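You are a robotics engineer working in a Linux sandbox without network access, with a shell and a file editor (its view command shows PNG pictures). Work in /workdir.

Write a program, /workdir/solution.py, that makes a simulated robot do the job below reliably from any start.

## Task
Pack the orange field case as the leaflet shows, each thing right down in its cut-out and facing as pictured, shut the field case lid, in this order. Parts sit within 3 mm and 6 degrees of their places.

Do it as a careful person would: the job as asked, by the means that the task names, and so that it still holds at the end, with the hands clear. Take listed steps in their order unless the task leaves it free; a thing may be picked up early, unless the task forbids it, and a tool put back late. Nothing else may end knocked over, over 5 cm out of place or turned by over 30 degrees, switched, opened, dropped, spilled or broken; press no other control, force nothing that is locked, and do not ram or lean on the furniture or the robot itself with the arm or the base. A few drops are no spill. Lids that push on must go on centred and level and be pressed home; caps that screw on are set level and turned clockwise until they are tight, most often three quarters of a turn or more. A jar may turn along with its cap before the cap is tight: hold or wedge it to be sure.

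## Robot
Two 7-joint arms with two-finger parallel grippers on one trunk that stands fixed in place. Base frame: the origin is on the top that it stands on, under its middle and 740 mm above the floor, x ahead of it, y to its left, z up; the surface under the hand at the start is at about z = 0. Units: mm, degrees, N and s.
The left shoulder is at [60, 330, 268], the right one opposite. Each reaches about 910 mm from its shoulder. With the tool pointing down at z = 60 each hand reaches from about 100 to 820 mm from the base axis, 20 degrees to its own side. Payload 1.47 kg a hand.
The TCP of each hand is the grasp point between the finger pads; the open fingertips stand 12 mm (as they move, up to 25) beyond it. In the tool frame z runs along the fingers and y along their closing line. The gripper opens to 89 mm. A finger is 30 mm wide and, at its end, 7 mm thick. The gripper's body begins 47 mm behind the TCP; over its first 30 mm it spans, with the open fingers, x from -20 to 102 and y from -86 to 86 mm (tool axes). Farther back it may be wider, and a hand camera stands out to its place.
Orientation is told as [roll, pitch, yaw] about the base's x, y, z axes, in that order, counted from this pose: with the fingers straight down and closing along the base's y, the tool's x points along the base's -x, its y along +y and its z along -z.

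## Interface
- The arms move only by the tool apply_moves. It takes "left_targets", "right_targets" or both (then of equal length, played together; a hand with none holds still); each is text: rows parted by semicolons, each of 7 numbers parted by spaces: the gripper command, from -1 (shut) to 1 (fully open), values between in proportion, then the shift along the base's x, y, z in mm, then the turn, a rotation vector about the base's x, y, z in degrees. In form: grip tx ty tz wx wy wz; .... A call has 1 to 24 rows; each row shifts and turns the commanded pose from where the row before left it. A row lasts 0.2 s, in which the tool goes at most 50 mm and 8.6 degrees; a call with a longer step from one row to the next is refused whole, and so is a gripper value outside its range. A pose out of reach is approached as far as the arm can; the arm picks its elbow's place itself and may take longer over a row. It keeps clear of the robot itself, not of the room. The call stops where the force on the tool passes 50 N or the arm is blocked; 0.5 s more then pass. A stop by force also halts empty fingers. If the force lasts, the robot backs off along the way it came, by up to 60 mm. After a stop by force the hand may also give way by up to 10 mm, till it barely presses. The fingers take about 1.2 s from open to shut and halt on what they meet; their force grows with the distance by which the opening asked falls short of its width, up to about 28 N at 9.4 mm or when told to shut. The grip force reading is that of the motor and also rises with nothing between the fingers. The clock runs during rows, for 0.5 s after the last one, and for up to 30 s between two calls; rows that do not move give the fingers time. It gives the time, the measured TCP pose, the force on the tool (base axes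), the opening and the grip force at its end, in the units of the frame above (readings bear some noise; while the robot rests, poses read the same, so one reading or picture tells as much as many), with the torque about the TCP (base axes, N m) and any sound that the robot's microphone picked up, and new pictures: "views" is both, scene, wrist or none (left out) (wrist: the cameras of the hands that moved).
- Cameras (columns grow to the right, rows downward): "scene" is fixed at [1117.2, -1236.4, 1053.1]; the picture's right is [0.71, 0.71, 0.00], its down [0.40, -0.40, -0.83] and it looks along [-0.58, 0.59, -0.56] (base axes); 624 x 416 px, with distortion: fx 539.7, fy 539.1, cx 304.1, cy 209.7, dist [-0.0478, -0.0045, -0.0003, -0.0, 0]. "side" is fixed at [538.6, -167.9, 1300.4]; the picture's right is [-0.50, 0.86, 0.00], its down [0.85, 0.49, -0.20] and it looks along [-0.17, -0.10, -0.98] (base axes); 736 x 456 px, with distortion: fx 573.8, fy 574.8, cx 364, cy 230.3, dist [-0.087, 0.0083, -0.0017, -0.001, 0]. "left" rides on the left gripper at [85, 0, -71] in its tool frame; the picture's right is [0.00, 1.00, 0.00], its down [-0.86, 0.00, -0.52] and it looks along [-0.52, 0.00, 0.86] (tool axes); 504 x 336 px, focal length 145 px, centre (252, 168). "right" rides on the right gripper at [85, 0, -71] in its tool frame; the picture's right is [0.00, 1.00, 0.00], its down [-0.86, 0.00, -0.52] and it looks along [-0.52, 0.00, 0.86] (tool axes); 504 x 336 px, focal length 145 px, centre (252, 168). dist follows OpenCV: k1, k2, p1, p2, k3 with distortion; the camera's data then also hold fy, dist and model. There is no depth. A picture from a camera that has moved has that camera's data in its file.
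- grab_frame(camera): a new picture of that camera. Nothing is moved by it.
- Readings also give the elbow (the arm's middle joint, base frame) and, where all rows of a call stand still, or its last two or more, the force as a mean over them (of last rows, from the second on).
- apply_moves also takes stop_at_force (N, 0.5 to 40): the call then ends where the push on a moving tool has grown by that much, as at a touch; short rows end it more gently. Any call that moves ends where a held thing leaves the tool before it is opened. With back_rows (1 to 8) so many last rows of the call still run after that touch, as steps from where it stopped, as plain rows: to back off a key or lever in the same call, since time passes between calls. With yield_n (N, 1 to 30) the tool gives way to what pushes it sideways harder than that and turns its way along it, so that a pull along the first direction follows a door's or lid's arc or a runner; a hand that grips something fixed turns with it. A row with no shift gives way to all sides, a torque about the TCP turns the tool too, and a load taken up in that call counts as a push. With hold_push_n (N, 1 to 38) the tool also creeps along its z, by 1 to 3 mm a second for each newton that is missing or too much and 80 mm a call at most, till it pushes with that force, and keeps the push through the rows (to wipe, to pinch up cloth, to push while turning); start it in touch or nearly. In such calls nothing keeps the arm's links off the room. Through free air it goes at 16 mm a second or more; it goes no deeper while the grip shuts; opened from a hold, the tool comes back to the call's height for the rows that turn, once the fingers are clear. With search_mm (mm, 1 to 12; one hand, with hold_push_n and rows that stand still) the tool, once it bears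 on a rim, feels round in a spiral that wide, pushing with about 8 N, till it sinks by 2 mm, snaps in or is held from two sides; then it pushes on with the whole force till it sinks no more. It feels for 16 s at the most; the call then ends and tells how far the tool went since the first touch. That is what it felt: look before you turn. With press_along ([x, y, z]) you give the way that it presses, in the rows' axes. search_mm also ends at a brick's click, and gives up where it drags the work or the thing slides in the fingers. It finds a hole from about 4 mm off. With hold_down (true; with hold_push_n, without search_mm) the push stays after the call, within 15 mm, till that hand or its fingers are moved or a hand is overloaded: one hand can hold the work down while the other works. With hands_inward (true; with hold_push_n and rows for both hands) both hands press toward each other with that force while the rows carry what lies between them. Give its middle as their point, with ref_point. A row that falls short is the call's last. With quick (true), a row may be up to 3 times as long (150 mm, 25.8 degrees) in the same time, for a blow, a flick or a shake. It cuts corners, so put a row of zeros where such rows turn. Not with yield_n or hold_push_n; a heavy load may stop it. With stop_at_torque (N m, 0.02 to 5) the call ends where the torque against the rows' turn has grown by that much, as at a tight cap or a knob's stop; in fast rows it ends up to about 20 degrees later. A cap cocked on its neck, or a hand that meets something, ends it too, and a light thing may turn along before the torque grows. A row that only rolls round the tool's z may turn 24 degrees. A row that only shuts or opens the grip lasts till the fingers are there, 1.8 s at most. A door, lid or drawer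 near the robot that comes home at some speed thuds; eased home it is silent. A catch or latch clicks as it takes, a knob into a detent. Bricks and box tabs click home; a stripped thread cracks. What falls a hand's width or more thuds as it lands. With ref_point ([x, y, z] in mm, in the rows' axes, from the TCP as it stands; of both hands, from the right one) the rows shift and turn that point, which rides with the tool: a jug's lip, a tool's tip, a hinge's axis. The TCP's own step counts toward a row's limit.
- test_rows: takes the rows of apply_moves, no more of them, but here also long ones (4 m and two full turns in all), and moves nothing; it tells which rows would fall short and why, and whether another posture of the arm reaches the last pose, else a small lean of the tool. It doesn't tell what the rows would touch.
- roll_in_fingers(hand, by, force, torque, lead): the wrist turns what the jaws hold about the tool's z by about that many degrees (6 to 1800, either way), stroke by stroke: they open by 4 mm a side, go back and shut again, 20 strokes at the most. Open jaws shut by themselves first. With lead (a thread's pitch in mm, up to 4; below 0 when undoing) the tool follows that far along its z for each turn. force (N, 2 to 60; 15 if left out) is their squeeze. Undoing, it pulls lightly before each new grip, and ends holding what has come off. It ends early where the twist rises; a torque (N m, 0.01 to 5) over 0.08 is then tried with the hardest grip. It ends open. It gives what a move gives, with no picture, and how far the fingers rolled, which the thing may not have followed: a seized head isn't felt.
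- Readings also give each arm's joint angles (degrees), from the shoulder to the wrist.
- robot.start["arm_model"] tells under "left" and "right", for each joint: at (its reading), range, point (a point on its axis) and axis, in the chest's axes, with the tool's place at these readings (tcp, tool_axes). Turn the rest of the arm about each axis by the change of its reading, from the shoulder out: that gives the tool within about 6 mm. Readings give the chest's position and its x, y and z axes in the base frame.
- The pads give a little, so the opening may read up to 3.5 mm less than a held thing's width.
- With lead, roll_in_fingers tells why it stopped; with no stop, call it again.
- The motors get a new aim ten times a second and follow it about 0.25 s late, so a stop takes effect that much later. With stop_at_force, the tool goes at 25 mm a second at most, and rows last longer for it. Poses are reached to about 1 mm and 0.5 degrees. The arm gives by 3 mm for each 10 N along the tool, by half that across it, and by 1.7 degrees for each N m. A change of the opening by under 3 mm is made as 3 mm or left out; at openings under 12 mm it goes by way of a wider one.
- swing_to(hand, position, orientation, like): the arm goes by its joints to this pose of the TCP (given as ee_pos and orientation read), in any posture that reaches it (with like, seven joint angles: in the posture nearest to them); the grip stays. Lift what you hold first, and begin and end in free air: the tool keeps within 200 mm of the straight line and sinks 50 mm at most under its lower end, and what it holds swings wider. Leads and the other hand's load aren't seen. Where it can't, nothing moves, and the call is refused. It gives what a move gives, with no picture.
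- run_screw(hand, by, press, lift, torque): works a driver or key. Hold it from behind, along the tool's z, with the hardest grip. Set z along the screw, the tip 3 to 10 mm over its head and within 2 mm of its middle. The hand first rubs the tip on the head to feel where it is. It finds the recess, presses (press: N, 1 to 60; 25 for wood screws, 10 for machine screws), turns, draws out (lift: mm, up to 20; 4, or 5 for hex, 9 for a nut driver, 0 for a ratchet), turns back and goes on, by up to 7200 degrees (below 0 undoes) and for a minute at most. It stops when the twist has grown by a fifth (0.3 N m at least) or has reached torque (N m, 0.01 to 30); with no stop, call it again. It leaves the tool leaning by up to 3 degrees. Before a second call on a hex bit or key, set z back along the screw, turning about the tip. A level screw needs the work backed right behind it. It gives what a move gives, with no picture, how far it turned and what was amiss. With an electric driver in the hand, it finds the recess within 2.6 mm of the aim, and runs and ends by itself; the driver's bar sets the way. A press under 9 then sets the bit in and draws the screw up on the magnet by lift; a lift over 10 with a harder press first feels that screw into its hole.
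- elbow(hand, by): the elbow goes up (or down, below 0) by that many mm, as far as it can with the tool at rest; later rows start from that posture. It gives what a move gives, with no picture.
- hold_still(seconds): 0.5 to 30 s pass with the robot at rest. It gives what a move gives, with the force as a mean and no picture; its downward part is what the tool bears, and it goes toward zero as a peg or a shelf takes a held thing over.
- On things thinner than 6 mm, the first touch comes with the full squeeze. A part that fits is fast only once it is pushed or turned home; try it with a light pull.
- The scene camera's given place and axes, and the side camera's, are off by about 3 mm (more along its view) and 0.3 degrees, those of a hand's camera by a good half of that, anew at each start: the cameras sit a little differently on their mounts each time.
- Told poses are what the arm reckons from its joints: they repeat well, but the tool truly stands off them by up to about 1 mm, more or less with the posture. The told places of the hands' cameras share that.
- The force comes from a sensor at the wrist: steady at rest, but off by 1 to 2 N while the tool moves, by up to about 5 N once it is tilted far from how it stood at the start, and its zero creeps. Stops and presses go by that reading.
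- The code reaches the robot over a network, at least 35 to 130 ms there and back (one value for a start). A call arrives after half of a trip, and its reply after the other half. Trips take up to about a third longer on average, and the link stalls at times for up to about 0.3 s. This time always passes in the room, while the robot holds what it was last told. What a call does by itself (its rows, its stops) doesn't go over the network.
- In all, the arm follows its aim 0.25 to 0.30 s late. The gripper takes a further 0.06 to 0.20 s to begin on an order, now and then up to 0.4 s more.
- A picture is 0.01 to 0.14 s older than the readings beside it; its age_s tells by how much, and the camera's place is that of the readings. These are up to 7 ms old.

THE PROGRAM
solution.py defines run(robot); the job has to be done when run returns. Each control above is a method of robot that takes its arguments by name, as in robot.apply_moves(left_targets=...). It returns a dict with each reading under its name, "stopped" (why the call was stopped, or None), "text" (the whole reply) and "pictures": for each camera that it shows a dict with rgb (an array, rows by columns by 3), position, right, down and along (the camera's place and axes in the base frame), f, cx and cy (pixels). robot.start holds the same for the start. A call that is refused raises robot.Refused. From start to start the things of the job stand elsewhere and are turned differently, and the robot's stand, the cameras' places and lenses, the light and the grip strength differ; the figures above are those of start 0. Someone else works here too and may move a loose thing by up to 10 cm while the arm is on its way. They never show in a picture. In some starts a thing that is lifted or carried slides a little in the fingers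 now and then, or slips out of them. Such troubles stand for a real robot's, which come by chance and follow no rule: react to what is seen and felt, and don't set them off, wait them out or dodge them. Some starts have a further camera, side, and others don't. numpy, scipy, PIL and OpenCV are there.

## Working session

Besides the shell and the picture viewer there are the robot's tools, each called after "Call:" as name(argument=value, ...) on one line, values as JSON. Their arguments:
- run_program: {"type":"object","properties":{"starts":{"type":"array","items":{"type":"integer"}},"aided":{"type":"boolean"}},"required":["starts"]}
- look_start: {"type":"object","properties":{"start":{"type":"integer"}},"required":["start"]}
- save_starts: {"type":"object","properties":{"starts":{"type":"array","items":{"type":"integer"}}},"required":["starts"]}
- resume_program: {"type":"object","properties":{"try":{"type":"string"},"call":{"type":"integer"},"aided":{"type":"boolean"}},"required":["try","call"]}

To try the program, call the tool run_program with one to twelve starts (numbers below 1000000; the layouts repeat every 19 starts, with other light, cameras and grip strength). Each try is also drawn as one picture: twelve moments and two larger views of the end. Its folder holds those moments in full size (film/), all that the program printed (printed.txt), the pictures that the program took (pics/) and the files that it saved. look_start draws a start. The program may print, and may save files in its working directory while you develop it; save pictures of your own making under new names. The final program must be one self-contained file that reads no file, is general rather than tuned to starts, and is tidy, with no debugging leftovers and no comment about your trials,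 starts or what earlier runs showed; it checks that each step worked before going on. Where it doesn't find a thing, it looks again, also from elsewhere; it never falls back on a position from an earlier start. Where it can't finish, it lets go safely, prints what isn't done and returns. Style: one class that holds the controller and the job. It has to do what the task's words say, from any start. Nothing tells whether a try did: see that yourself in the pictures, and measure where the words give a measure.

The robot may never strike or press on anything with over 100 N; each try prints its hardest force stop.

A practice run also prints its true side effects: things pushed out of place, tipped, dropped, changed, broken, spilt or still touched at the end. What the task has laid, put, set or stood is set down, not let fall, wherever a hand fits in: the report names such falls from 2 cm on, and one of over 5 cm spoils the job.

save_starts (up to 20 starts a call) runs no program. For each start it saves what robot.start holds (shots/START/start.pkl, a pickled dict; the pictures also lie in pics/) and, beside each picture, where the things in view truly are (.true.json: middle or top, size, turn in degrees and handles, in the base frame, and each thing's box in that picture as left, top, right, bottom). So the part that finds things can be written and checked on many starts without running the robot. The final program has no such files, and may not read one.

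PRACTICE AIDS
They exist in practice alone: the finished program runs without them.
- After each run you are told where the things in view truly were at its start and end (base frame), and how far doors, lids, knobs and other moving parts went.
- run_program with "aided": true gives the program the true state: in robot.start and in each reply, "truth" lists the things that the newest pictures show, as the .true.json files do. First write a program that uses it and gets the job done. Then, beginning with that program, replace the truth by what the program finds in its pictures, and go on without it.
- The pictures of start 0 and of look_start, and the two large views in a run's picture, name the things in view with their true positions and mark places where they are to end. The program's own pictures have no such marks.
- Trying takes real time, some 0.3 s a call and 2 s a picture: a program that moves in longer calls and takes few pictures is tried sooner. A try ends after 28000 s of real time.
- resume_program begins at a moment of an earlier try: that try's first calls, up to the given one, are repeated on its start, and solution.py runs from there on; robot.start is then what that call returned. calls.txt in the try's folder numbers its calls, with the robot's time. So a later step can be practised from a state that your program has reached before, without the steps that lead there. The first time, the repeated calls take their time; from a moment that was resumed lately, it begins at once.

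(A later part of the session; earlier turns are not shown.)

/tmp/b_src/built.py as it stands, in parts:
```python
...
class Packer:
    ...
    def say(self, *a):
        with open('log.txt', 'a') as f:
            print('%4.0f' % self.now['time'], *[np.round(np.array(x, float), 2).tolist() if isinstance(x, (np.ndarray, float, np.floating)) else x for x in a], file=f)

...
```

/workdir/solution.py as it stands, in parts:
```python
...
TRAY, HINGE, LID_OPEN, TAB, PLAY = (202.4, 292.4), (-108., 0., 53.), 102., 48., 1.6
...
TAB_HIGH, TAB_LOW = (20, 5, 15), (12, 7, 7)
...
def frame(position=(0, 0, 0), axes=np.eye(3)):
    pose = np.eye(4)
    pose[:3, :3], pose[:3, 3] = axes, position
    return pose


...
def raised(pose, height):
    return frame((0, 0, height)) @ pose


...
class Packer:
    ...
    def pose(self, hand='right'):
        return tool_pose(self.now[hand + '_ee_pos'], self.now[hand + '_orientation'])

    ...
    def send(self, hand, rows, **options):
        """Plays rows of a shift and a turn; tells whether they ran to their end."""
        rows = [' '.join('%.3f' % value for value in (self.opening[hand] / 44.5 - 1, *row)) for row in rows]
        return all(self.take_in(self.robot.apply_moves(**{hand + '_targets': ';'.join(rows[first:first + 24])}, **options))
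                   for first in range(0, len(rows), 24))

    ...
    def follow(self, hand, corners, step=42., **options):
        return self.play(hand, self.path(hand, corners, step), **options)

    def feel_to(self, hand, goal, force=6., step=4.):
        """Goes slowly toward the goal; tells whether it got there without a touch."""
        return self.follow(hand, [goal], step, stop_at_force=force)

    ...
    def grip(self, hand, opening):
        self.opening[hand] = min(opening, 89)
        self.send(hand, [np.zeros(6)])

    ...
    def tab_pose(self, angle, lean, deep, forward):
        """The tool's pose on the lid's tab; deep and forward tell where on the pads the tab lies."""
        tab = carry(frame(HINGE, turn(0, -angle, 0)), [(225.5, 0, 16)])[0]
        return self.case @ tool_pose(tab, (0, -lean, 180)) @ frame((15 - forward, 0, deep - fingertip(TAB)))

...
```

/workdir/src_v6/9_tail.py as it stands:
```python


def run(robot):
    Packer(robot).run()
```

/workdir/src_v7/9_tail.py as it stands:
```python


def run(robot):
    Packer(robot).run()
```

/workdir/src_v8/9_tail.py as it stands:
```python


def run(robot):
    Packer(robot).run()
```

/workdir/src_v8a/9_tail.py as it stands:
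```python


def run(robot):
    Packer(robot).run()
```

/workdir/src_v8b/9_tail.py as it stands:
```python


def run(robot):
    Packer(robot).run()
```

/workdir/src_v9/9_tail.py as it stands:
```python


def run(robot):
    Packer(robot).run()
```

Call:
run_program(starts=[10,2023,2008,611003,723458,84621,930277,157904,268435,449871,39502,876113])

```text
start 10: the program ran to its end; ended at 1054 s after 696 calls; force stops 0; side effects: none; picture: runs/039_start10/film.png
truly, at the start (base frame, mm): folded travel drone middle [325.0, -525.0, 28.0], turned 90.0 degrees; spare flight pack middle [425.0, -605.0, 27.0], turned 90.0 degrees; spare flight pack middle [425.0, -553.0, 27.0], turned 90.0 degrees; spare flight pack middle [425.0, -501.0, 27.0], turned 90.0 degrees; spare flight pack middle [425.0, -449.0, 27.0], turned 90.0 degrees; green propeller box middle [315.0, 15.0, 28.0], turned 90.0 degrees; purple propeller box middle [370.0, 15.0, 28.0], turned 90.0 degrees; white action camera middle [442.0, 128.0, 30.0], turned 60.0 degrees; yellow cell checker middle [435.0, 60.0, 27.0], turned 90.0 degrees; red filter pot middle [286.0, -74.0, 28.0], turned -79.0 degrees; teal filter pot middle [581.0, -59.0, 14.0], turned -89.0 degrees; pink filter pot middle [492.0, -5.0, 28.0], turned -62.0 degrees; silver charging hub middle [546.0, -555.0, 27.0], turned 151.0 degrees; field case lid middle [268.0, -250.0, 156.0], turned to 102.0 degrees (shut 0.0, open 102.0); orange field case middle [432.0, -250.0, 31.0], turned 90.0 degrees
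truly, at the end (base frame, mm): folded travel drone middle [357.0, -327.0, 50.0], turned 90.0 degrees; spare flight pack middle [436.0, -262.0, 49.0], turned 90.0 degrees; spare flight pack middle [436.0, -300.0, 49.0], turned 90.0 degrees; spare flight pack middle [434.0, -338.0, 49.0], turned 90.0 degrees; spare flight pack middle [436.0, -375.0, 49.0], turned 90.0 degrees; green propeller box middle [341.0, -174.0, 50.0], turned 90.0 degrees; purple propeller box middle [380.0, -174.0, 50.0], turned 90.0 degrees; white action camera middle [428.0, -204.0, 52.0], turned 90.0 degrees; yellow cell checker middle [427.0, -141.0, 49.0], turned 90.0 degrees; red filter pot middle [486.0, -217.0, 50.0], turned 180.0 degrees; teal filter pot middle [486.0, -174.0, 50.0], turned -91.0 degrees; pink filter pot middle [486.0, -130.0, 50.0], turned -19.0 degrees; silver charging hub middle [502.0, -320.0, 49.0], turned 90.0 degrees; field case lid middle [422.0, -250.0, 75.0], turned to -0.0 degrees (shut 0.0, open 102.0); orange field case middle [432.0, -250.0, 31.0], turned 90.0 degrees; green kit board middle [420.0, -250.0, 5.0], turned 90.0 degrees
truly, parts that move: field case lid turns from 0 (shut) to 102 (open) degrees: 102 at the start, -0 to 102 on the way, -0 at the end
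The case is packed and its lid is latched.

start 2023: the program ran to its end; ended at 918 s after 640 calls; force stops 0; side effects: none; picture: runs/039_start2023/film.png
truly, at the start (base frame, mm): folded travel drone middle [325.0, -525.0, 28.0], turned 90.0 degrees; spare flight pack middle [425.0, -605.0, 27.0], turned 90.0 degrees; spare flight pack middle [425.0, -553.0, 27.0], turned 90.0 degrees; spare flight pack middle [425.0, -501.0, 27.0], turned 90.0 degrees; spare flight pack middle [425.0, -449.0, 27.0], turned 90.0 degrees; green propeller box middle [510.0, 133.0, 28.0], turned -146.0 degrees; purple propeller box middle [370.0, 15.0, 28.0], turned 90.0 degrees; white action camera middle [435.0, -25.0, 30.0], turned 90.0 degrees; yellow cell checker middle [435.0, 60.0, 27.0], turned 90.0 degrees; red filter pot middle [491.0, 33.0, 28.0], turned -38.0 degrees; teal filter pot middle [392.0, 167.0, 14.0], turned -180.0 degrees; pink filter pot middle [578.0, -117.0, 19.0], turned 172.0 degrees; silver charging hub middle [543.0, -611.0, 27.0], turned -96.0 degrees; field case lid middle [268.0, -250.0, 156.0], turned to 102.0 degrees (shut 0.0, open 102.0)
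truly, at the end (base frame, mm): folded travel drone middle [357.0, -326.0, 50.0], turned 90.0 degrees; spare flight pack middle [435.0, -262.0, 49.0], turned 90.0 degrees; spare flight pack middle [435.0, -300.0, 49.0], turned 90.0 degrees; spare flight pack middle [435.0, -338.0, 49.0], turned 90.0 degrees; spare flight pack middle [435.0, -376.0, 49.0], turned 90.0 degrees; green propeller box middle [339.0, -173.0, 50.0], turned -90.0 degrees; purple propeller box middle [380.0, -174.0, 50.0], turned 90.0 degrees; white action camera middle [428.0, -204.0, 52.0], turned 90.0 degrees; yellow cell checker middle [428.0, -141.0, 49.0], turned 90.0 degrees; red filter pot middle [486.0, -217.0, 50.0], turned -80.0 degrees; teal filter pot middle [486.0, -174.0, 50.0], turned -81.0 degrees; pink filter pot middle [485.0, -130.0, 50.0], turned -93.0 degrees; silver charging hub middle [500.0, -320.0, 49.0], turned -90.0 degrees; field case lid middle [422.0, -250.0, 75.0], turned to -0.0 degrees (shut 0.0, open 102.0); orange field case middle [432.0, -250.0, 31.0], turned 90.0 degrees; green kit board middle [420.0, -250.0, 5.0], turned 90.0 degrees
truly, parts that move: field case lid turns from 0 (shut) to 102 (open) degrees: 102 at the start, -0 to 102 on the way, -0 at the end
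The case is packed and its lid is latched.

start 2008: the program ran to its end; ended at 1059 s after 711 calls; force stops 0; side effects: none; picture: runs/039_start2008/film.png
truly, at the start (base frame, mm): folded travel drone middle [325.0, -525.0, 28.0], turned 90.0 degrees; spare flight pack middle [434.0, -604.0, 27.0], turned -106.0 degrees; spare flight pack middle [425.0, -553.0, 27.0], turned 90.0 degrees; spare flight pack middle [425.0, -501.0, 27.0], turned 90.0 degrees; spare flight pack middle [403.0, -451.0, 27.0], turned 95.0 degrees; green propeller box middle [312.0, -70.0, 28.0], turned -5.0 degrees; purple propeller box middle [370.0, 15.0, 28.0], turned 90.0 degrees; white action camera middle [346.0, 100.0, 30.0], turned -170.0 degrees; yellow cell checker middle [435.0, 60.0, 27.0], turned 90.0 degrees; red filter pot middle [577.0, 67.0, 19.0], turned 15.0 degrees; teal filter pot middle [535.0, 0.0, 28.0], turned -155.0 degrees; pink filter pot middle [432.0, -16.0, 28.0], turned -117.0 degrees; silver charging hub middle [573.0, -543.0, 25.0], turned -116.0 degrees; field case lid middle [268.0, -250.0, 156.0], turned to 102.0 degrees (shut 0.0, open 102.0); orange field case middle [432.0, -250.0, 31.0], turned 90.0 degrees; green kit board middle [420.0, -250.0, 5.0], turned 90.0 degrees
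truly, at the end (base frame, mm): folded travel drone middle [357.0, -326.0, 50.0], turned 91.0 degrees; spare flight pack middle [435.0, -262.0, 49.0], turned 90.0 degrees; spare flight pack middle [436.0, -301.0, 49.0], turned 90.0 degrees; spare flight pack middle [435.0, -338.0, 49.0], turned 90.0 degrees; spare flight pack middle [436.0, -377.0, 49.0], turned 90.0 degrees; green propeller box middle [341.0, -174.0, 50.0], turned 90.0 degrees; purple propeller box middle [381.0, -174.0, 50.0], turned 90.0 degrees; white action camera middle [428.0, -204.0, 52.0], turned 90.0 degrees; yellow cell checker middle [428.0, -140.0, 49.0], turned 90.0 degrees; red filter pot middle [487.0, -216.0, 50.0], turned 15.0 degrees; teal filter pot middle [487.0, -173.0, 50.0], turned -97.0 degrees; pink filter pot middle [487.0, -130.0, 50.0], turned -61.0 degrees; silver charging hub middle [501.0, -321.0, 49.0], turned -90.0 degrees; field case lid middle [422.0, -250.0, 75.0], turned to -0.0 degrees (shut 0.0, open 102.0); orange field case middle [433.0, -250.0, 31.0], turned 90.0 degrees; green kit board middle [420.0, -250.0, 5.0], turned 90.0 degrees
truly, parts that move: field case lid turns from 0 (shut) to 102 (open) degrees: 102 at the start, -0 to 102 on the way, -0 at the end
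The case is packed and its lid is latched.

start 611003: the program ran to its end; ended at 1168 s after 791 calls; force stops 0; side effects: none; picture: runs/039_start611003/film.png
truly, at the start (base frame, mm): folded travel drone middle [318.0, -653.0, 27.0], turned 106.0 degrees; spare flight pack middle [425.0, -605.0, 27.0], turned 90.0 degrees; spare flight pack middle [425.0, -553.0, 27.0], turned 90.0 degrees; spare flight pack middle [425.0, -501.0, 27.0], turned 90.0 degrees; spare flight pack middle [488.0, -462.0, 27.0], turned -4.0 degrees; green propeller box middle [371.0, -46.0, 28.0], turned -8.0 degrees; purple propeller box middle [428.0, 5.0, 28.0], turned -10.0 degrees; white action camera middle [559.0, 174.0, 14.0], turned -27.0 degrees; yellow cell checker middle [449.0, 107.0, 27.0], turned -31.0 degrees; red filter pot middle [579.0, -70.0, 14.0], turned 90.0 degrees; teal filter pot middle [377.0, 113.0, 28.0], turned -103.0 degrees; pink filter pot middle [497.0, -57.0, 28.0], turned -9.0 degrees; silver charging hub middle [584.0, -630.0, 11.0], turned -84.0 degrees; field case lid middle [268.0, -250.0, 156.0], turned to 102.0 degrees (shut 0.0, open 102.0); orange field case middle [432.0, -250.0, 31.0], turned 90.0 degrees
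truly, at the end (base frame, mm): folded travel drone middle [358.0, -326.0, 50.0], turned 90.0 degrees; spare flight pack middle [434.0, -262.0, 49.0], turned 90.0 degrees; spare flight pack middle [435.0, -300.0, 49.0], turned 90.0 degrees; spare flight pack middle [436.0, -338.0, 49.0], turned 90.0 degrees; spare flight pack middle [436.0, -375.0, 49.0], turned 91.0 degrees; green propeller box middle [341.0, -174.0, 50.0], turned 90.0 degrees; purple propeller box middle [381.0, -174.0, 50.0], turned 90.0 degrees; white action camera middle [428.0, -204.0, 52.0], turned 90.0 degrees; yellow cell checker middle [428.0, -139.0, 49.0], turned 90.0 degrees; red filter pot middle [486.0, -216.0, 50.0], turned -89.0 degrees; teal filter pot middle [486.0, -174.0, 50.0], turned -60.0 degrees; pink filter pot middle [486.0, -130.0, 50.0], turned -12.0 degrees; silver charging hub middle [502.0, -320.0, 49.0], turned 90.0 degrees; field case lid middle [422.0, -250.0, 75.0], turned to -0.0 degrees (shut 0.0, open 102.0); orange field case middle [432.0, -250.0, 31.0], turned 90.0 degrees; green kit board middle [420.0, -250.0, 5.0], turned 90.0 degrees
truly, parts that move: field case lid turns from 0 (shut) to 102 (open) degrees: 102 at the start, -0 to 102 on the way, -0 at the end
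The case is packed and its lid is latched.

start 723458: the program ran to its end; ended at 1060 s after 724 calls; force stops 0; side effects: none; picture: runs/039_start723458/film.png
truly, at the start (base frame, mm): folded travel drone middle [225.0, -525.0, 28.0], turned 90.0 degrees; spare flight pack middle [325.0, -605.0, 27.0], turned 90.0 degrees; spare flight pack middle [325.0, -553.0, 27.0], turned 90.0 degrees; spare flight pack middle [347.0, -500.0, 27.0], turned -55.0 degrees; spare flight pack middle [325.0, -449.0, 27.0], turned 90.0 degrees; green propeller box middle [215.0, 15.0, 28.0], turned 90.0 degrees; purple propeller box middle [270.0, 15.0, 28.0], turned 90.0 degrees; white action camera middle [335.0, -25.0, 30.0], turned 90.0 degrees; yellow cell checker middle [356.0, 85.0, 27.0], turned -71.0 degrees; red filter pot middle [476.0, -20.0, 19.0], turned -10.0 degrees; teal filter pot middle [385.0, 174.0, 14.0], turned -5.0 degrees; pink filter pot middle [440.0, 71.0, 28.0], turned -8.0 degrees; silver charging hub middle [482.0, -590.0, 18.0], turned 90.0 degrees; field case lid middle [168.0, -250.0, 156.0], turned to 102.0 degrees (shut 0.0, open 102.0); orange field case middle [332.0, -250.0, 31.0], turned 90.0 degrees; green kit board middle [320.0, -250.0, 5.0], turned 90.0 degrees
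truly, at the end (base frame, mm): folded travel drone middle [257.0, -325.0, 50.0], turned 90.0 degrees; spare flight pack middle [335.0, -261.0, 49.0], turned 90.0 degrees; spare flight pack middle [336.0, -300.0, 49.0], turned 89.0 degrees; spare flight pack middle [335.0, -337.0, 49.0], turned 90.0 degrees; spare flight pack middle [336.0, -375.0, 49.0], turned 90.0 degrees; green propeller box middle [240.0, -173.0, 50.0], turned 90.0 degrees; purple propeller box middle [281.0, -173.0, 50.0], turned 90.0 degrees; white action camera middle [328.0, -203.0, 52.0], turned 90.0 degrees; yellow cell checker middle [328.0, -139.0, 49.0], turned 90.0 degrees; red filter pot middle [386.0, -215.0, 50.0], turned -30.0 degrees; teal filter pot middle [386.0, -172.0, 50.0], turned 24.0 degrees; pink filter pot middle [387.0, -129.0, 50.0], turned 45.0 degrees; silver charging hub middle [401.0, -320.0, 49.0], turned -90.0 degrees; field case lid middle [322.0, -250.0, 75.0], turned to -0.0 degrees (shut 0.0, open 102.0); orange field case middle [333.0, -250.0, 31.0], turned 90.0 degrees; green kit board middle [320.0, -250.0, 5.0], turned 90.0 degrees
truly, parts that move: field case lid turns from 0 (shut) to 102 (open) degrees: 102 at the start, -0 to 102 on the way, -0 at the end
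Trying again, as the fingers lost their hold
The case is packed and its lid is latched.

start 84621: the program ran to its end; ended at 936 s after 664 calls; force stops 0; side effects: none; picture: runs/039_start84621/film.png
truly, at the start (base frame, mm): folded travel drone middle [225.0, -525.0, 28.0], turned 90.0 degrees; spare flight pack middle [325.0, -605.0, 27.0], turned 90.0 degrees; spare flight pack middle [325.0, -553.0, 27.0], turned 90.0 degrees; spare flight pack middle [347.0, -500.0, 27.0], turned -55.0 degrees; spare flight pack middle [325.0, -449.0, 27.0], turned 90.0 degrees; green propeller box middle [215.0, 15.0, 28.0], turned 90.0 degrees; purple propeller box middle [270.0, 15.0, 28.0], turned 90.0 degrees; white action camera middle [335.0, -25.0, 30.0], turned 90.0 degrees; yellow cell checker middle [356.0, 85.0, 27.0], turned -71.0 degrees; red filter pot middle [476.0, -20.0, 19.0], turned -10.0 degrees; teal filter pot middle [385.0, 174.0, 14.0], turned -5.0 degrees; pink filter pot middle [440.0, 71.0, 28.0], turned -8.0 degrees; silver charging hub middle [482.0, -590.0, 18.0], turned 90.0 degrees; field case lid middle [168.0, -250.0, 156.0], turned to 102.0 degrees (shut 0.0, open 102.0); orange field case middle [332.0, -250.0, 31.0], turned 90.0 degrees; green kit board middle [320.0, -250.0, 5.0], turned 90.0 degrees
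truly, at the end (base frame, mm): folded travel drone middle [257.0, -326.0, 50.0], turned 90.0 degrees; spare flight pack middle [335.0, -262.0, 49.0], turned 90.0 degrees; spare flight pack middle [336.0, -301.0, 49.0], turned 90.0 degrees; spare flight pack middle [335.0, -338.0, 49.0], turned 90.0 degrees; spare flight pack middle [334.0, -376.0, 49.0], turned 90.0 degrees; green propeller box middle [241.0, -174.0, 50.0], turned 90.0 degrees; purple propeller box middle [281.0, -174.0, 50.0], turned 90.0 degrees; white action camera middle [328.0, -205.0, 52.0], turned 90.0 degrees; yellow cell checker middle [328.0, -140.0, 49.0], turned 90.0 degrees; red filter pot middle [387.0, -216.0, 50.0], turned -62.0 degrees; teal filter pot middle [386.0, -174.0, 50.0], turned 1.0 degrees; pink filter pot middle [386.0, -130.0, 50.0], turned 31.0 degrees; silver charging hub middle [402.0, -320.0, 49.0], turned -90.0 degrees; field case lid middle [322.0, -250.0, 75.0], turned to -0.0 degrees (shut 0.0, open 102.0); orange field case middle [333.0, -250.0, 31.0], turned 90.0 degrees; green kit board middle [320.0, -250.0, 5.0], turned 90.0 degrees
truly, parts that move: field case lid turns from 0 (shut) to 102 (open) degrees: 102 at the start, -0 to 102 on the way, -0 at the end
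The case is packed and its lid is latched.

start 930277: the program ran to its end; ended at 1101 s after 740 calls; force stops 0; side effects: none; picture: runs/039_start930277/film.png
truly, at the start (base frame, mm): folded travel drone middle [325.0, -525.0, 28.0], turned 90.0 degrees; spare flight pack middle [425.0, -605.0, 27.0], turned 90.0 degrees; spare flight pack middle [425.0, -553.0, 27.0], turned 90.0 degrees; spare flight pack middle [425.0, -501.0, 27.0], turned 90.0 degrees; spare flight pack middle [425.0, -449.0, 27.0], turned 90.0 degrees; green propeller box middle [315.0, 15.0, 28.0], turned 90.0 degrees; purple propeller box middle [373.0, 99.0, 28.0], turned -74.0 degrees; white action camera middle [399.0, -57.0, 30.0], turned 68.0 degrees; yellow cell checker middle [435.0, 60.0, 27.0], turned 90.0 degrees; red filter pot middle [540.0, 171.0, 14.0], turned -176.0 degrees; teal filter pot middle [438.0, 136.0, 28.0], turned 116.0 degrees; pink filter pot middle [525.0, 26.0, 28.0], turned -84.0 degrees; silver charging hub middle [526.0, -449.0, 27.0], turned 35.0 degrees; field case lid middle [268.0, -250.0, 156.0], turned to 102.0 degrees (shut 0.0, open 102.0); orange field case middle [432.0, -250.0, 31.0], turned 90.0 degrees
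truly, at the end (base frame, mm): folded travel drone middle [357.0, -327.0, 50.0], turned 90.0 degrees; spare flight pack middle [435.0, -262.0, 49.0], turned 90.0 degrees; spare flight pack middle [435.0, -300.0, 49.0], turned 90.0 degrees; spare flight pack middle [435.0, -337.0, 49.0], turned 90.0 degrees; spare flight pack middle [435.0, -375.0, 49.0], turned 90.0 degrees; green propeller box middle [340.0, -173.0, 50.0], turned 90.0 degrees; purple propeller box middle [380.0, -174.0, 50.0], turned -90.0 degrees; white action camera middle [427.0, -204.0, 52.0], turned 90.0 degrees; yellow cell checker middle [428.0, -140.0, 49.0], turned 90.0 degrees; red filter pot middle [486.0, -216.0, 50.0], turned 105.0 degrees; teal filter pot middle [486.0, -173.0, 50.0], turned 160.0 degrees; pink filter pot middle [486.0, -130.0, 50.0], turned -26.0 degrees; silver charging hub middle [501.0, -321.0, 49.0], turned -90.0 degrees; field case lid middle [422.0, -250.0, 75.0], turned to -0.0 degrees (shut 0.0, open 102.0); orange field case middle [432.0, -250.0, 31.0], turned 90.0 degrees; green kit board middle [420.0, -250.0, 5.0], turned 90.0 degrees
truly, parts that move: field case lid turns from 0 (shut) to 102 (open) degrees: 102 at the start, -0 to 102 on the way, -0 at the end
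Trying again, as the fingers lost their hold
The case is packed and its lid is latched.

start 157904: the program ran to its end; ended at 957 s after 655 calls; force stops 0; side effects: none; picture: runs/039_start157904/film.png
truly, at the start (base frame, mm): folded travel drone middle [225.0, -525.0, 28.0], turned 90.0 degrees; spare flight pack middle [325.0, -605.0, 27.0], turned 90.0 degrees; spare flight pack middle [325.0, -553.0, 27.0], turned 90.0 degrees; spare flight pack middle [347.0, -500.0, 27.0], turned -55.0 degrees; spare flight pack middle [325.0, -449.0, 27.0], turned 90.0 degrees; green propeller box middle [215.0, 15.0, 28.0], turned 90.0 degrees; purple propeller box middle [270.0, 15.0, 28.0], turned 90.0 degrees; white action camera middle [335.0, -25.0, 30.0], turned 90.0 degrees; yellow cell checker middle [356.0, 85.0, 27.0], turned -71.0 degrees; red filter pot middle [476.0, -20.0, 19.0], turned -10.0 degrees; teal filter pot middle [385.0, 174.0, 14.0], turned -5.0 degrees; pink filter pot middle [440.0, 71.0, 28.0], turned -8.0 degrees; silver charging hub middle [482.0, -590.0, 18.0], turned 90.0 degrees; field case lid middle [168.0, -250.0, 156.0], turned to 102.0 degrees (shut 0.0, open 102.0); orange field case middle [332.0, -250.0, 31.0], turned 90.0 degrees; green kit board middle [320.0, -250.0, 5.0], turned 90.0 degrees
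truly, at the end (base frame, mm): folded travel drone middle [257.0, -326.0, 50.0], turned 90.0 degrees; spare flight pack middle [335.0, -262.0, 49.0], turned 90.0 degrees; spare flight pack middle [335.0, -301.0, 49.0], turned 90.0 degrees; spare flight pack middle [334.0, -338.0, 49.0], turned 90.0 degrees; spare flight pack middle [336.0, -377.0, 49.0], turned 90.0 degrees; green propeller box middle [240.0, -174.0, 50.0], turned 90.0 degrees; purple propeller box middle [281.0, -174.0, 50.0], turned 90.0 degrees; white action camera middle [328.0, -205.0, 52.0], turned 90.0 degrees; yellow cell checker middle [328.0, -141.0, 49.0], turned 90.0 degrees; red filter pot middle [386.0, -217.0, 50.0], turned -59.0 degrees; teal filter pot middle [386.0, -173.0, 50.0], turned -6.0 degrees; pink filter pot middle [386.0, -130.0, 50.0], turned 15.0 degrees; silver charging hub middle [401.0, -320.0, 49.0], turned -90.0 degrees; field case lid middle [322.0, -250.0, 75.0], turned to -0.0 degrees (shut 0.0, open 102.0); orange field case middle [332.0, -250.0, 31.0], turned 90.0 degrees; green kit board middle [320.0, -250.0, 5.0], turned 90.0 degrees
truly, parts that move: field case lid turns from 0 (shut) to 102 (open) degrees: 102 at the start, -0 to 102 on the way, -0 at the end
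The case is packed and its lid is latched.

start 268435: the program ran to its end; ended at 1037 s after 682 calls; force stops 0; side effects: none; picture: runs/039_start268435/film.png
truly, at the start (base frame, mm): folded travel drone middle [325.0, -525.0, 28.0], turned 90.0 degrees; spare flight pack middle [425.0, -605.0, 27.0], turned 90.0 degrees; spare flight pack middle [425.0, -553.0, 27.0], turned 90.0 degrees; spare flight pack middle [425.0, -501.0, 27.0], turned 90.0 degrees; spare flight pack middle [425.0, -449.0, 27.0], turned 90.0 degrees; green propeller box middle [315.0, 15.0, 28.0], turned 90.0 degrees; purple propeller box middle [385.0, 47.0, 28.0], turned -101.0 degrees; white action camera middle [577.0, 37.0, 26.0], turned -154.0 degrees; yellow cell checker middle [456.0, 91.0, 27.0], turned 15.0 degrees; red filter pot middle [377.0, 139.0, 28.0], turned 120.0 degrees; teal filter pot middle [430.0, -52.0, 28.0], turned 104.0 degrees; pink filter pot middle [506.0, 170.0, 14.0], turned -3.0 degrees; silver charging hub middle [555.0, -584.0, 27.0], turned -176.0 degrees; field case lid middle [268.0, -250.0, 156.0], turned to 102.0 degrees (shut 0.0, open 102.0)
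truly, at the end (base frame, mm): folded travel drone middle [358.0, -326.0, 50.0], turned 90.0 degrees; spare flight pack middle [436.0, -262.0, 49.0], turned 90.0 degrees; spare flight pack middle [436.0, -300.0, 49.0], turned 91.0 degrees; spare flight pack middle [436.0, -338.0, 49.0], turned 90.0 degrees; spare flight pack middle [436.0, -376.0, 49.0], turned 90.0 degrees; green propeller box middle [341.0, -174.0, 50.0], turned 90.0 degrees; purple propeller box middle [381.0, -174.0, 50.0], turned -89.0 degrees; white action camera middle [428.0, -203.0, 52.0], turned 90.0 degrees; yellow cell checker middle [428.0, -140.0, 49.0], turned 90.0 degrees; red filter pot middle [486.0, -215.0, 50.0], turned 76.0 degrees; teal filter pot middle [486.0, -174.0, 50.0], turned 117.0 degrees; pink filter pot middle [487.0, -130.0, 50.0], turned 83.0 degrees; silver charging hub middle [501.0, -320.0, 49.0], turned 91.0 degrees; field case lid middle [422.0, -250.0, 75.0], turned to -0.0 degrees (shut 0.0, open 102.0); orange field case middle [433.0, -250.0, 31.0], turned 90.0 degrees; green kit board middle [420.0, -250.0, 5.0], turned 90.0 degrees
truly, parts that move: field case lid turns from 0 (shut) to 102 (open) degrees: 102 at the start, -0 to 102 on the way, -0 at the end
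Stopped, as the lid is not latched. The lid is not latched. Not packed: nothing.

start 449871: the program ran to its end; ended at 1107 s after 765 calls; force stops 0; side effects: none; picture: runs/039_start449871/film.png
truly, at the start (base frame, mm): folded travel drone middle [325.0, -525.0, 28.0], turned 90.0 degrees; spare flight pack middle [425.0, -605.0, 27.0], turned 90.0 degrees; spare flight pack middle [425.0, -553.0, 27.0], turned 90.0 degrees; spare flight pack middle [425.0, -501.0, 27.0], turned 90.0 degrees; spare flight pack middle [425.0, -449.0, 27.0], turned 90.0 degrees; green propeller box middle [315.0, 15.0, 28.0], turned 90.0 degrees; purple propeller box middle [370.0, 15.0, 28.0], turned 90.0 degrees; white action camera middle [580.0, -250.0, 21.0], turned 92.0 degrees; yellow cell checker middle [437.0, 89.0, 27.0], turned -97.0 degrees; red filter pot middle [369.0, 137.0, 28.0], turned 50.0 degrees; teal filter pot middle [432.0, 174.0, 14.0], turned 4.0 degrees; pink filter pot middle [594.0, 14.0, 14.0], turned -91.0 degrees; silver charging hub middle [575.0, -535.0, 24.0], turned -57.0 degrees; field case lid middle [268.0, -250.0, 156.0], turned to 102.0 degrees (shut 0.0, open 102.0); orange field case middle [432.0, -250.0, 31.0], turned 90.0 degrees; green kit board middle [420.0, -250.0, 5.0], turned 90.0 degrees
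truly, at the end (base frame, mm): folded travel drone middle [358.0, -326.0, 50.0], turned 90.0 degrees; spare flight pack middle [435.0, -261.0, 49.0], turned 90.0 degrees; spare flight pack middle [436.0, -299.0, 49.0], turned 90.0 degrees; spare flight pack middle [436.0, -338.0, 49.0], turned 90.0 degrees; spare flight pack middle [436.0, -377.0, 49.0], turned 90.0 degrees; green propeller box middle [340.0, -174.0, 50.0], turned 90.0 degrees; purple propeller box middle [381.0, -173.0, 50.0], turned 90.0 degrees; white action camera middle [429.0, -203.0, 52.0], turned 90.0 degrees; yellow cell checker middle [428.0, -140.0, 49.0], turned 90.0 degrees; red filter pot middle [486.0, -217.0, 50.0], turned -19.0 degrees; teal filter pot middle [486.0, -173.0, 50.0], turned 164.0 degrees; pink filter pot middle [486.0, -130.0, 50.0], turned 145.0 degrees; silver charging hub middle [501.0, -320.0, 49.0], turned -90.0 degrees; field case lid middle [422.0, -250.0, 75.0], turned to -0.0 degrees (shut 0.0, open 102.0); orange field case middle [432.0, -250.0, 31.0], turned 90.0 degrees; green kit board middle [420.0, -250.0, 5.0], turned 90.0 degrees
truly, parts that move: field case lid turns from 0 (shut) to 102 (open) degrees: 102 at the start, -0 to 102 on the way, -0 at the end
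Trying again, as the fingers lost their hold
The case is packed and its lid is latched.

start 39502: the program ran to its end; ended at 1391 s after 944 calls; force stops 0; side effects: none; picture: runs/039_start39502/film.png
truly, at the start (base frame, mm): folded travel drone middle [318.0, -653.0, 27.0], turned 106.0 degrees; spare flight pack middle [425.0, -605.0, 27.0], turned 90.0 degrees; spare flight pack middle [425.0, -553.0, 27.0], turned 90.0 degrees; spare flight pack middle [425.0, -501.0, 27.0], turned 90.0 degrees; spare flight pack middle [488.0, -462.0, 27.0], turned -4.0 degrees; green propeller box middle [371.0, -46.0, 28.0], turned -8.0 degrees; purple propeller box middle [428.0, 5.0, 28.0], turned -10.0 degrees; white action camera middle [559.0, 174.0, 14.0], turned -27.0 degrees; yellow cell checker middle [449.0, 107.0, 27.0], turned -31.0 degrees; red filter pot middle [579.0, -70.0, 14.0], turned 90.0 degrees; teal filter pot middle [377.0, 113.0, 28.0], turned -103.0 degrees; pink filter pot middle [497.0, -57.0, 28.0], turned -9.0 degrees; silver charging hub middle [584.0, -630.0, 11.0], turned -84.0 degrees; field case lid middle [268.0, -250.0, 156.0], turned to 102.0 degrees (shut 0.0, open 102.0)
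truly, at the end (base frame, mm): folded travel drone middle [357.0, -325.0, 50.0], turned 90.0 degrees; spare flight pack middle [436.0, -262.0, 49.0], turned 90.0 degrees; spare flight pack middle [436.0, -300.0, 49.0], turned 90.0 degrees; spare flight pack middle [436.0, -337.0, 49.0], turned 90.0 degrees; spare flight pack middle [436.0, -376.0, 49.0], turned 90.0 degrees; green propeller box middle [341.0, -174.0, 50.0], turned 90.0 degrees; purple propeller box middle [380.0, -174.0, 50.0], turned 90.0 degrees; white action camera middle [429.0, -203.0, 52.0], turned 90.0 degrees; yellow cell checker middle [429.0, -140.0, 49.0], turned 90.0 degrees; red filter pot middle [486.0, -215.0, 50.0], turned -107.0 degrees; teal filter pot middle [487.0, -172.0, 50.0], turned -76.0 degrees; pink filter pot middle [487.0, -129.0, 50.0], turned -4.0 degrees; silver charging hub middle [502.0, -319.0, 49.0], turned -90.0 degrees; field case lid middle [422.0, -250.0, 75.0], turned to -0.0 degrees (shut 0.0, open 102.0); orange field case middle [432.0, -250.0, 31.0], turned 90.0 degrees; green kit board middle [420.0, -250.0, 5.0], turned 90.0 degrees
truly, parts that move: field case lid turns from 0 (shut) to 102 (open) degrees: 102 at the start, -0 to 102 on the way, -0 at the end
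Trying again, as the fingers lost their hold
Trying again, as the fingers lost their hold
Trying again, as the hub is no longer where it was
Trying again, as the fingers lost their hold
The case is packed and its lid is latched.

start 876113: the program ran to its end; ended at 807 s after 570 calls; force stops 0; side effects: none; picture: runs/039_start876113/film.png
truly, at the start (base frame, mm): folded travel drone middle [275.0, -525.0, 28.0], turned 90.0 degrees; spare flight pack middle [375.0, -605.0, 27.0], turned 90.0 degrees; spare flight pack middle [375.0, -553.0, 27.0], turned 90.0 degrees; spare flight pack middle [388.0, -500.0, 27.0], turned 107.0 degrees; spare flight pack middle [478.0, -466.0, 27.0], turned 152.0 degrees; green propeller box middle [265.0, 15.0, 28.0], turned 90.0 degrees; purple propeller box middle [334.0, 21.0, 28.0], turned 77.0 degrees; white action camera middle [520.0, -19.0, 27.0], turned 158.0 degrees; yellow cell checker middle [392.0, 107.0, 27.0], turned -72.0 degrees; red filter pot middle [530.0, 52.0, 19.0], turned -132.0 degrees; teal filter pot middle [331.0, 112.0, 28.0], turned 117.0 degrees; pink filter pot middle [461.0, 35.0, 28.0], turned -79.0 degrees; silver charging hub middle [508.0, -572.0, 27.0], turned -17.0 degrees; field case lid middle [218.0, -250.0, 156.0], turned to 102.0 degrees (shut 0.0, open 102.0); orange field case middle [382.0, -250.0, 31.0], turned 90.0 degrees; green kit board middle [370.0, -250.0, 5.0], turned 90.0 degrees
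truly, at the end (base frame, mm): folded travel drone middle [308.0, -326.0, 50.0], turned 90.0 degrees; spare flight pack middle [385.0, -262.0, 49.0], turned 90.0 degrees; spare flight pack middle [384.0, -300.0, 49.0], turned 90.0 degrees; spare flight pack middle [385.0, -375.0, 49.0], turned 90.0 degrees; spare flight pack middle [385.0, -338.0, 49.0], turned 90.0 degrees; green propeller box middle [291.0, -174.0, 50.0], turned 90.0 degrees; purple propeller box middle [331.0, -173.0, 50.0], turned 90.0 degrees; white action camera middle [378.0, -203.0, 52.0], turned 90.0 degrees; yellow cell checker middle [378.0, -139.0, 49.0], turned 90.0 degrees; red filter pot middle [436.0, -216.0, 50.0], turned -135.0 degrees; teal filter pot middle [436.0, -174.0, 50.0], turned 155.0 degrees; pink filter pot middle [436.0, -130.0, 50.0], turned -21.0 degrees; silver charging hub middle [452.0, -320.0, 49.0], turned 90.0 degrees; field case lid middle [372.0, -250.0, 75.0], turned to -0.0 degrees (shut 0.0, open 102.0); orange field case middle [382.0, -250.0, 31.0], turned 90.0 degrees; green kit board middle [370.0, -250.0, 5.0], turned 90.0 degrees
truly, parts that move: field case lid turns from 0 (shut) to 102 (open) degrees: 102 at the start, -0 to 102 on the way, -0 at the end
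The case is packed and its lid is latched.
```

```bash
cd /workdir; tail -62 runs/039_start268435/calls.txt | tr '\n' ';'; echo; tail -30 runs/039_start876113/calls.txt | tr '\n' ';'; ls runs/039_start268435/pics | tail -8; grep -h " lid " runs/02*/log.txt | tail -22
```

```text
621 924.4 s apply_moves;622 925.5 s apply_moves;623 926.7 s apply_moves;624 928.1 s apply_moves;625 930.1 s apply_moves;626 931.1 s apply_moves;627 932.2 s apply_moves;628 933.4 s apply_moves;629 934.5 s apply_moves;630 935.7 s apply_moves;631 936.9 s apply_moves;632 937.9 s apply_moves;633 939.0 s apply_moves;634 940.2 s apply_moves;635 941.4 s apply_moves;636 942.5 s apply_moves;637 943.5 s apply_moves;638 944.5 s apply_moves;639 948.0 s apply_moves;640 949.3 s apply_moves;641 951.3 s apply_moves;642 953.5 s apply_moves;643 955.1 s apply_moves;644 956.6 s apply_moves;645 959.4 s apply_moves;646 959.4 s grab_frame;647 962.6 s apply_moves;648 968.1 s apply_moves;649 969.9 s apply_moves;650 971.9 s apply_moves;651 973.8 s apply_moves;652 975.8 s apply_moves;653 977.8 s apply_moves;654 980.0 s apply_moves;655 982.0 s apply_moves;656 983.2 s apply_moves;657 986.0 s apply_moves;658 986.1 s grab_frame;659 988.7 s apply_moves;660 994.1 s apply_moves;661 996.0 s apply_moves;662 998.1 s apply_moves;663 1000.1 s apply_moves;664 1001.3 s apply_moves;665 1003.3 s apply_moves;666 1005.5 s apply_moves;667 1007.7 s apply_moves;668 1008.9 s apply_moves;669 1011.8 s apply_moves;670 1011.9 s grab_frame;671 1014.4 s apply_moves;672 1019.8 s apply_moves;673 1021.7 s apply_moves;674 1023.9 s apply_moves;675 1025.7 s apply_moves;676 1027.0 s apply_moves;677 1028.8 s apply_moves;678 1031.0 s apply_moves;679 1032.2 s apply_moves;680 1033.5 s apply_moves;681 1036.9 s apply_moves;682 1037.0 s grab_frame;
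541 770.8 s apply_moves;542 771.5 s apply_moves;543 772.3 s apply_moves;544 773.1 s apply_moves;545 775.2 s apply_moves;546 776.1 s apply_moves;547 777.1 s apply_moves;548 778.1 s apply_moves;549 779.5 s apply_moves;550 780.9 s apply_moves;551 782.8 s apply_moves;552 783.9 s apply_moves;553 784.9 s apply_moves;554 785.9 s apply_moves;555 786.9 s apply_moves;556 787.8 s apply_moves;557 788.8 s apply_moves;558 789.8 s apply_moves;559 791.0 s apply_moves;560 791.9 s apply_moves;561 793.1 s apply_moves;562 794.1 s apply_moves;563 795.5 s apply_moves;564 796.5 s apply_moves;565 799.9 s apply_moves;566 801.1 s apply_moves;567 802.5 s apply_moves;568 804.2 s apply_moves;569 805.4 s apply_moves;570 806.7 s apply_moves;699_right.json
699_right.png
712_right.json
712_right.png
724_right.json
724_right.png
737_right.json
737_right.png
2079   lid 96 [-1.5, -0.1, 2.2] [-0.04, -0.01, 0.35]
2080   lid 90 [-0.9, 1.5, -0.7] [-0.04, 0.21, 0.24]
2081   lid 84 [-0.6, -0.9, 0.2] [-0.03, 0.08, 0.27]
2086   lid 78 [-0.6, -2.5, 0.4] [0.01, -0.37, 0.04]
2087   lid 72 [-0.4, 1.3, 0.3] [0.02, -0.18, 0.06]
2088   lid 66 [0.0, 3.0, 1.2] [0.08, 0.27, 0.21]
2089   lid 60 [-0.4, 2.3, 0.3] [0.09, 0.62, 0.22]
2090   lid 54 [-1.7, 1.8, 0.1] [0.01, 0.89, 0.11]
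2091   lid 48 [-3.2, -2.1, 0.2] [-0.19, 0.57, -0.11]
2092   lid 42 [-3.1, -2.5, 0.3] [-0.43, 0.2, -0.32]
2094   lid 36 [-4.6, -2.9, -0.2] [-0.89, -0.24, -0.66]
2094   lid 30 [-5.7, -1.4, 0.1] [-1.53, -0.45, -1.03]
2096   lid 24 [-4.4, 1.1, 0.0] [-2.08, -0.28, -1.27]
2096   lid 18 [-3.8, 1.9, -0.2] [-2.6, 0.0, -1.45]
2098   lid 12 [-3.2, 3.8, 0.2] [-3.06, 0.57, -1.54]
2099   lid 6 [-0.5, 2.9, 0.1] [-3.13, 1.01, -1.55]
2102   lid end [1.3, 3.4, 0.0] click
2108   lid pull [444.2, -249.9, 94.2] None
2125   lid end [0.5, 0.5, 0.8] None
2130   lid pull [448.6, -249.9, 91.5] None
2148   lid end [0.3, 0.6, 0.8] None
2153   lid pull [448.2, -249.8, 90.3] None
```

View /workdir/runs/039_start268435/film.png

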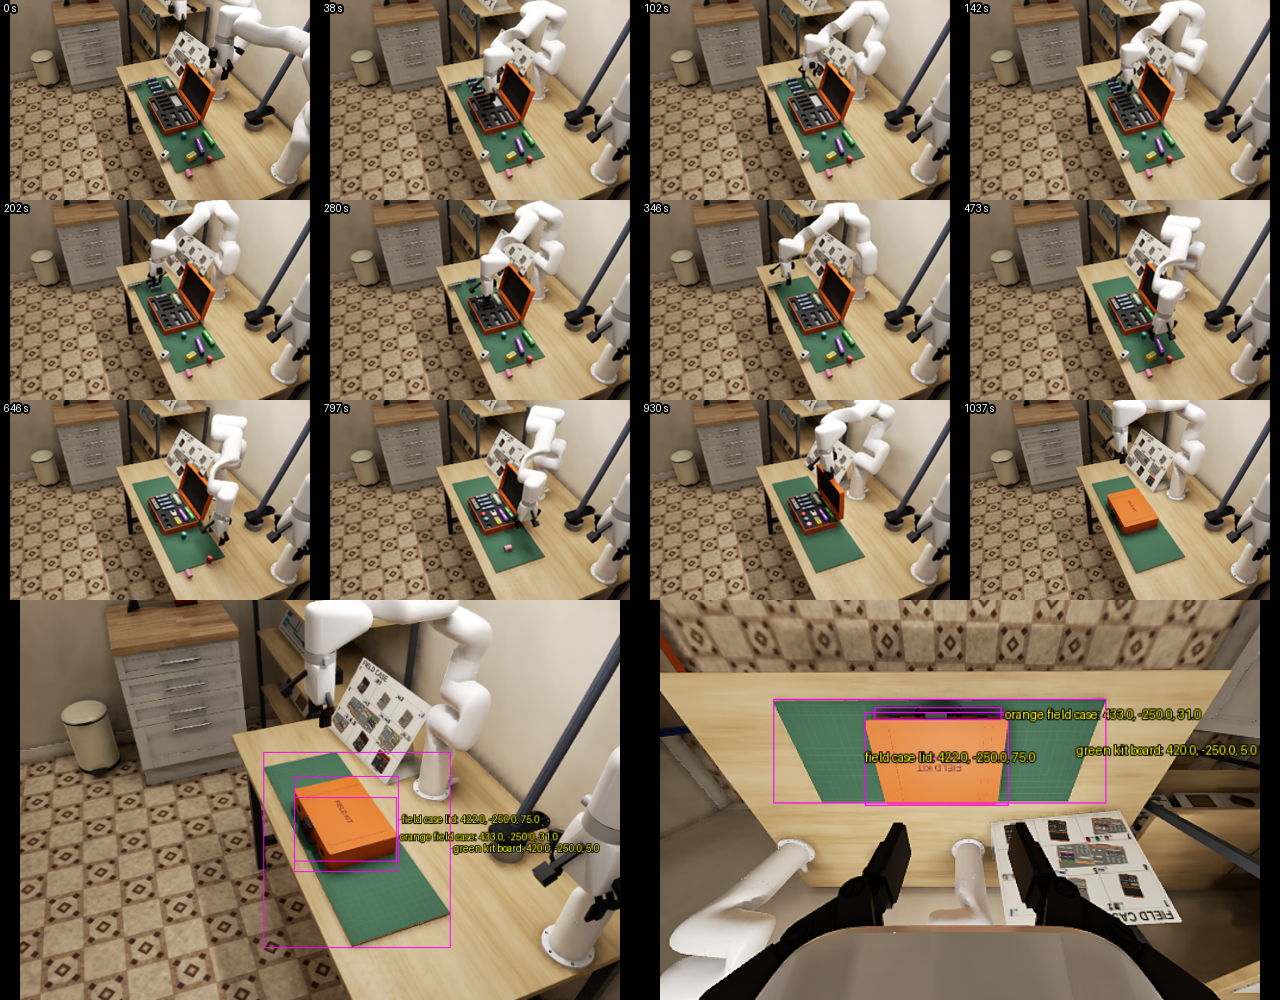

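```bash
cd /workdir; cp solution.py /workdir/final_v9.py; cat > dev/hack5.py <<'EOF'

    def rd(self, tag):
        n = self.now
        self.say(tag, np.array(n['right_ee_pos']), np.array(n['right_orientation']), np.array(n['right_ft_force']), n['right_gripper_width'], n['right_finger_force'], n.get('heard'), str(n.get('stopped'))[:90])

    def run(self):
        self.case = self.board = frame((420.3, -250, 0)); self.opening['right'] = 0
        self.rd('start'); self.say(self.tab_pose(0, *TAB_LOW)[:3, 3])
        self.feel_to('right', self.tab_pose(-1.5, *TAB_LOW), 20., 2.); self.rd('pressed')
        for k in range(2):
            self.grip('right', TAB + 10); self.rd('open')
            self.grip('right', 0); self.rd('shut')
            r = self.feel_to('right', raised(self.pose(), 7), 4., 1.); self.rd('pull %s' % r)
        self.grip('right', TAB + 10); self.follow('right', [self.tab_pose(0, *TAB_LOW)], 5); self.grip('right', 0); self.rd('again')
        for k in range(8):
            self.send('right', [(0, 0, 1.5, 0, 0, 0), np.zeros(6), np.zeros(6)]); self.rd('up')
        self.grip('right', TAB + 24); self.rd('end')

EOF
(cat src/[0-8]_*.py dev/hack5.py; echo; cat src/9_tail.py) > solution.py; python -m py_compile solution.py
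```

```text
(no output)
```

Call:
resume_program(try="039_start268435", call=638)

```text
start 268435: the program ran to its end; ended at 975 s after 19 calls; force stops 0; side effects: none; picture: runs/040_start268435/film.png
truly, at the start (base frame, mm): folded travel drone middle [325.0, -525.0, 28.0], turned 90.0 degrees; spare flight pack middle [425.0, -605.0, 27.0], turned 90.0 degrees; spare flight pack middle [425.0, -553.0, 27.0], turned 90.0 degrees; spare flight pack middle [425.0, -501.0, 27.0], turned 90.0 degrees; spare flight pack middle [425.0, -449.0, 27.0], turned 90.0 degrees; green propeller box middle [315.0, 15.0, 28.0], turned 90.0 degrees; purple propeller box middle [385.0, 47.0, 28.0], turned -101.0 degrees; white action camera middle [577.0, 37.0, 26.0], turned -154.0 degrees; yellow cell checker middle [456.0, 91.0, 27.0], turned 15.0 degrees; red filter pot middle [377.0, 139.0, 28.0], turned 120.0 degrees; teal filter pot middle [430.0, -52.0, 28.0], turned 104.0 degrees; pink filter pot middle [506.0, 170.0, 14.0], turned -3.0 degrees; silver charging hub middle [555.0, -584.0, 27.0], turned -176.0 degrees; field case lid middle [268.0, -250.0, 156.0], turned to 102.0 degrees (shut 0.0, open 102.0)
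truly, at the end (base frame, mm): folded travel drone middle [358.0, -326.0, 50.0], turned 90.0 degrees; spare flight pack middle [436.0, -262.0, 49.0], turned 90.0 degrees; spare flight pack middle [435.0, -300.0, 49.0], turned 91.0 degrees; spare flight pack middle [436.0, -338.0, 49.0], turned 90.0 degrees; spare flight pack middle [435.0, -376.0, 49.0], turned 90.0 degrees; green propeller box middle [340.0, -174.0, 50.0], turned 91.0 degrees; purple propeller box middle [380.0, -174.0, 50.0], turned -89.0 degrees; white action camera middle [428.0, -203.0, 52.0], turned 90.0 degrees; yellow cell checker middle [428.0, -140.0, 49.0], turned 90.0 degrees; red filter pot middle [486.0, -216.0, 50.0], turned 76.0 degrees; teal filter pot middle [486.0, -174.0, 50.0], turned 117.0 degrees; pink filter pot middle [487.0, -130.0, 50.0], turned 83.0 degrees; silver charging hub middle [501.0, -321.0, 49.0], turned 91.0 degrees; field case lid middle [422.0, -250.0, 75.0], turned to -0.0 degrees (shut 0.0, open 102.0); orange field case middle [432.0, -250.0, 31.0], turned 90.0 degrees; green kit board middle [420.0, -250.0, 5.0], turned 90.0 degrees
truly, parts that move: field case lid turns from 0 (shut) to 102 (open) degrees: 102 at the start, -0 to 102 on the way, -0 at the end
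```

```bash
cd /workdir; cut -c1-260 runs/040_start268435/log.txt
```

```text
 944 start [543.0, -249.8, 104.8] [0.0, -11.9, -179.7] [-0.6, 1.8, -0.5] 47.9 27.5 None None
 944 [548.93, -250.0, 82.9]
 948   HEARD click
 948 pressed [545.0, -249.5, 89.0] [0.4, -12.1, -179.7] [-3.2, 0.9, 0.5] 47.9 27.6 click stopped in row 13 (right hand): the force on the tool changed by as much as was asked; the
 950 open [546.9, -250.4, 89.2] [0.6, -11.6, -179.3] [0.0, 0.0, -0.6] 57.8 0.1 None None
 951 shut [546.3, -249.7, 89.3] [0.5, -11.5, -179.4] [1.2, 3.5, -0.7] 47.9 27.6 None None
 953 pull False [546.4, -249.6, 90.6] [0.4, -11.4, -179.6] [1.5, 1.5, -2.6] 47.9 27.2 None stopped in row 6 (right hand): the force on the tool changed by as much as was asked; the 
 954 open [546.1, -250.6, 91.6] [0.4, -11.4, -179.6] [0.0, 0.1, -0.6] 57.8 0.1 None None
 956 shut [547.0, -250.0, 91.9] [0.6, -11.5, -179.7] [1.6, 2.6, -0.6] 47.9 27.9 None None
 959 pull True [546.3, -249.6, 97.1] [0.7, -11.4, -179.7] [2.2, 2.6, -3.1] 47.9 27.4 None None
 964 again [549.2, -250.1, 85.4] [-0.1, -12.1, -179.6] [1.4, 3.2, -0.6] 47.9 27.8 None None
 965 up [549.1, -250.1, 85.9] [0.0, -12.1, -179.7] [0.7, 1.0, -2.3] 47.9 28.1 None None
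 966 up [548.9, -250.1, 87.0] [0.0, -12.1, -179.7] [-0.2, 0.5, -2.4] 47.9 27.9 None None
 968 up [548.7, -250.1, 88.9] [0.0, -11.9, -179.7] [-0.1, -0.1, -3.5] 47.9 27.4 None None
 969 up [548.5, -250.1, 90.2] [0.0, -12.0, -179.7] [-0.3, -0.4, -3.5] 47.9 27.6 None None
 970 up [548.4, -250.2, 91.3] [0.1, -12.0, -179.7] [-0.7, -0.3, -3.1] 47.9 27.9 None None
 971 up [548.3, -250.1, 92.9] [0.0, -12.2, -179.7] [-2.5, 0.1, -3.2] 47.9 27.7 None None
 972 up [548.4, -250.2, 94.6] [0.0, -12.1, -179.7] [-2.7, 1.0, -3.2] 47.9 27.9 None None
 974 up [548.0, -250.3, 96.3] [0.0, -12.1, -179.7] [-3.1, 0.5, -3.3] 47.9 27.1 None None
 975 end [548.8, -250.6, 97.2] [0.0, -12.1, -179.7] [0.0, 0.0, -0.6] 71.6 0.2 None None
```

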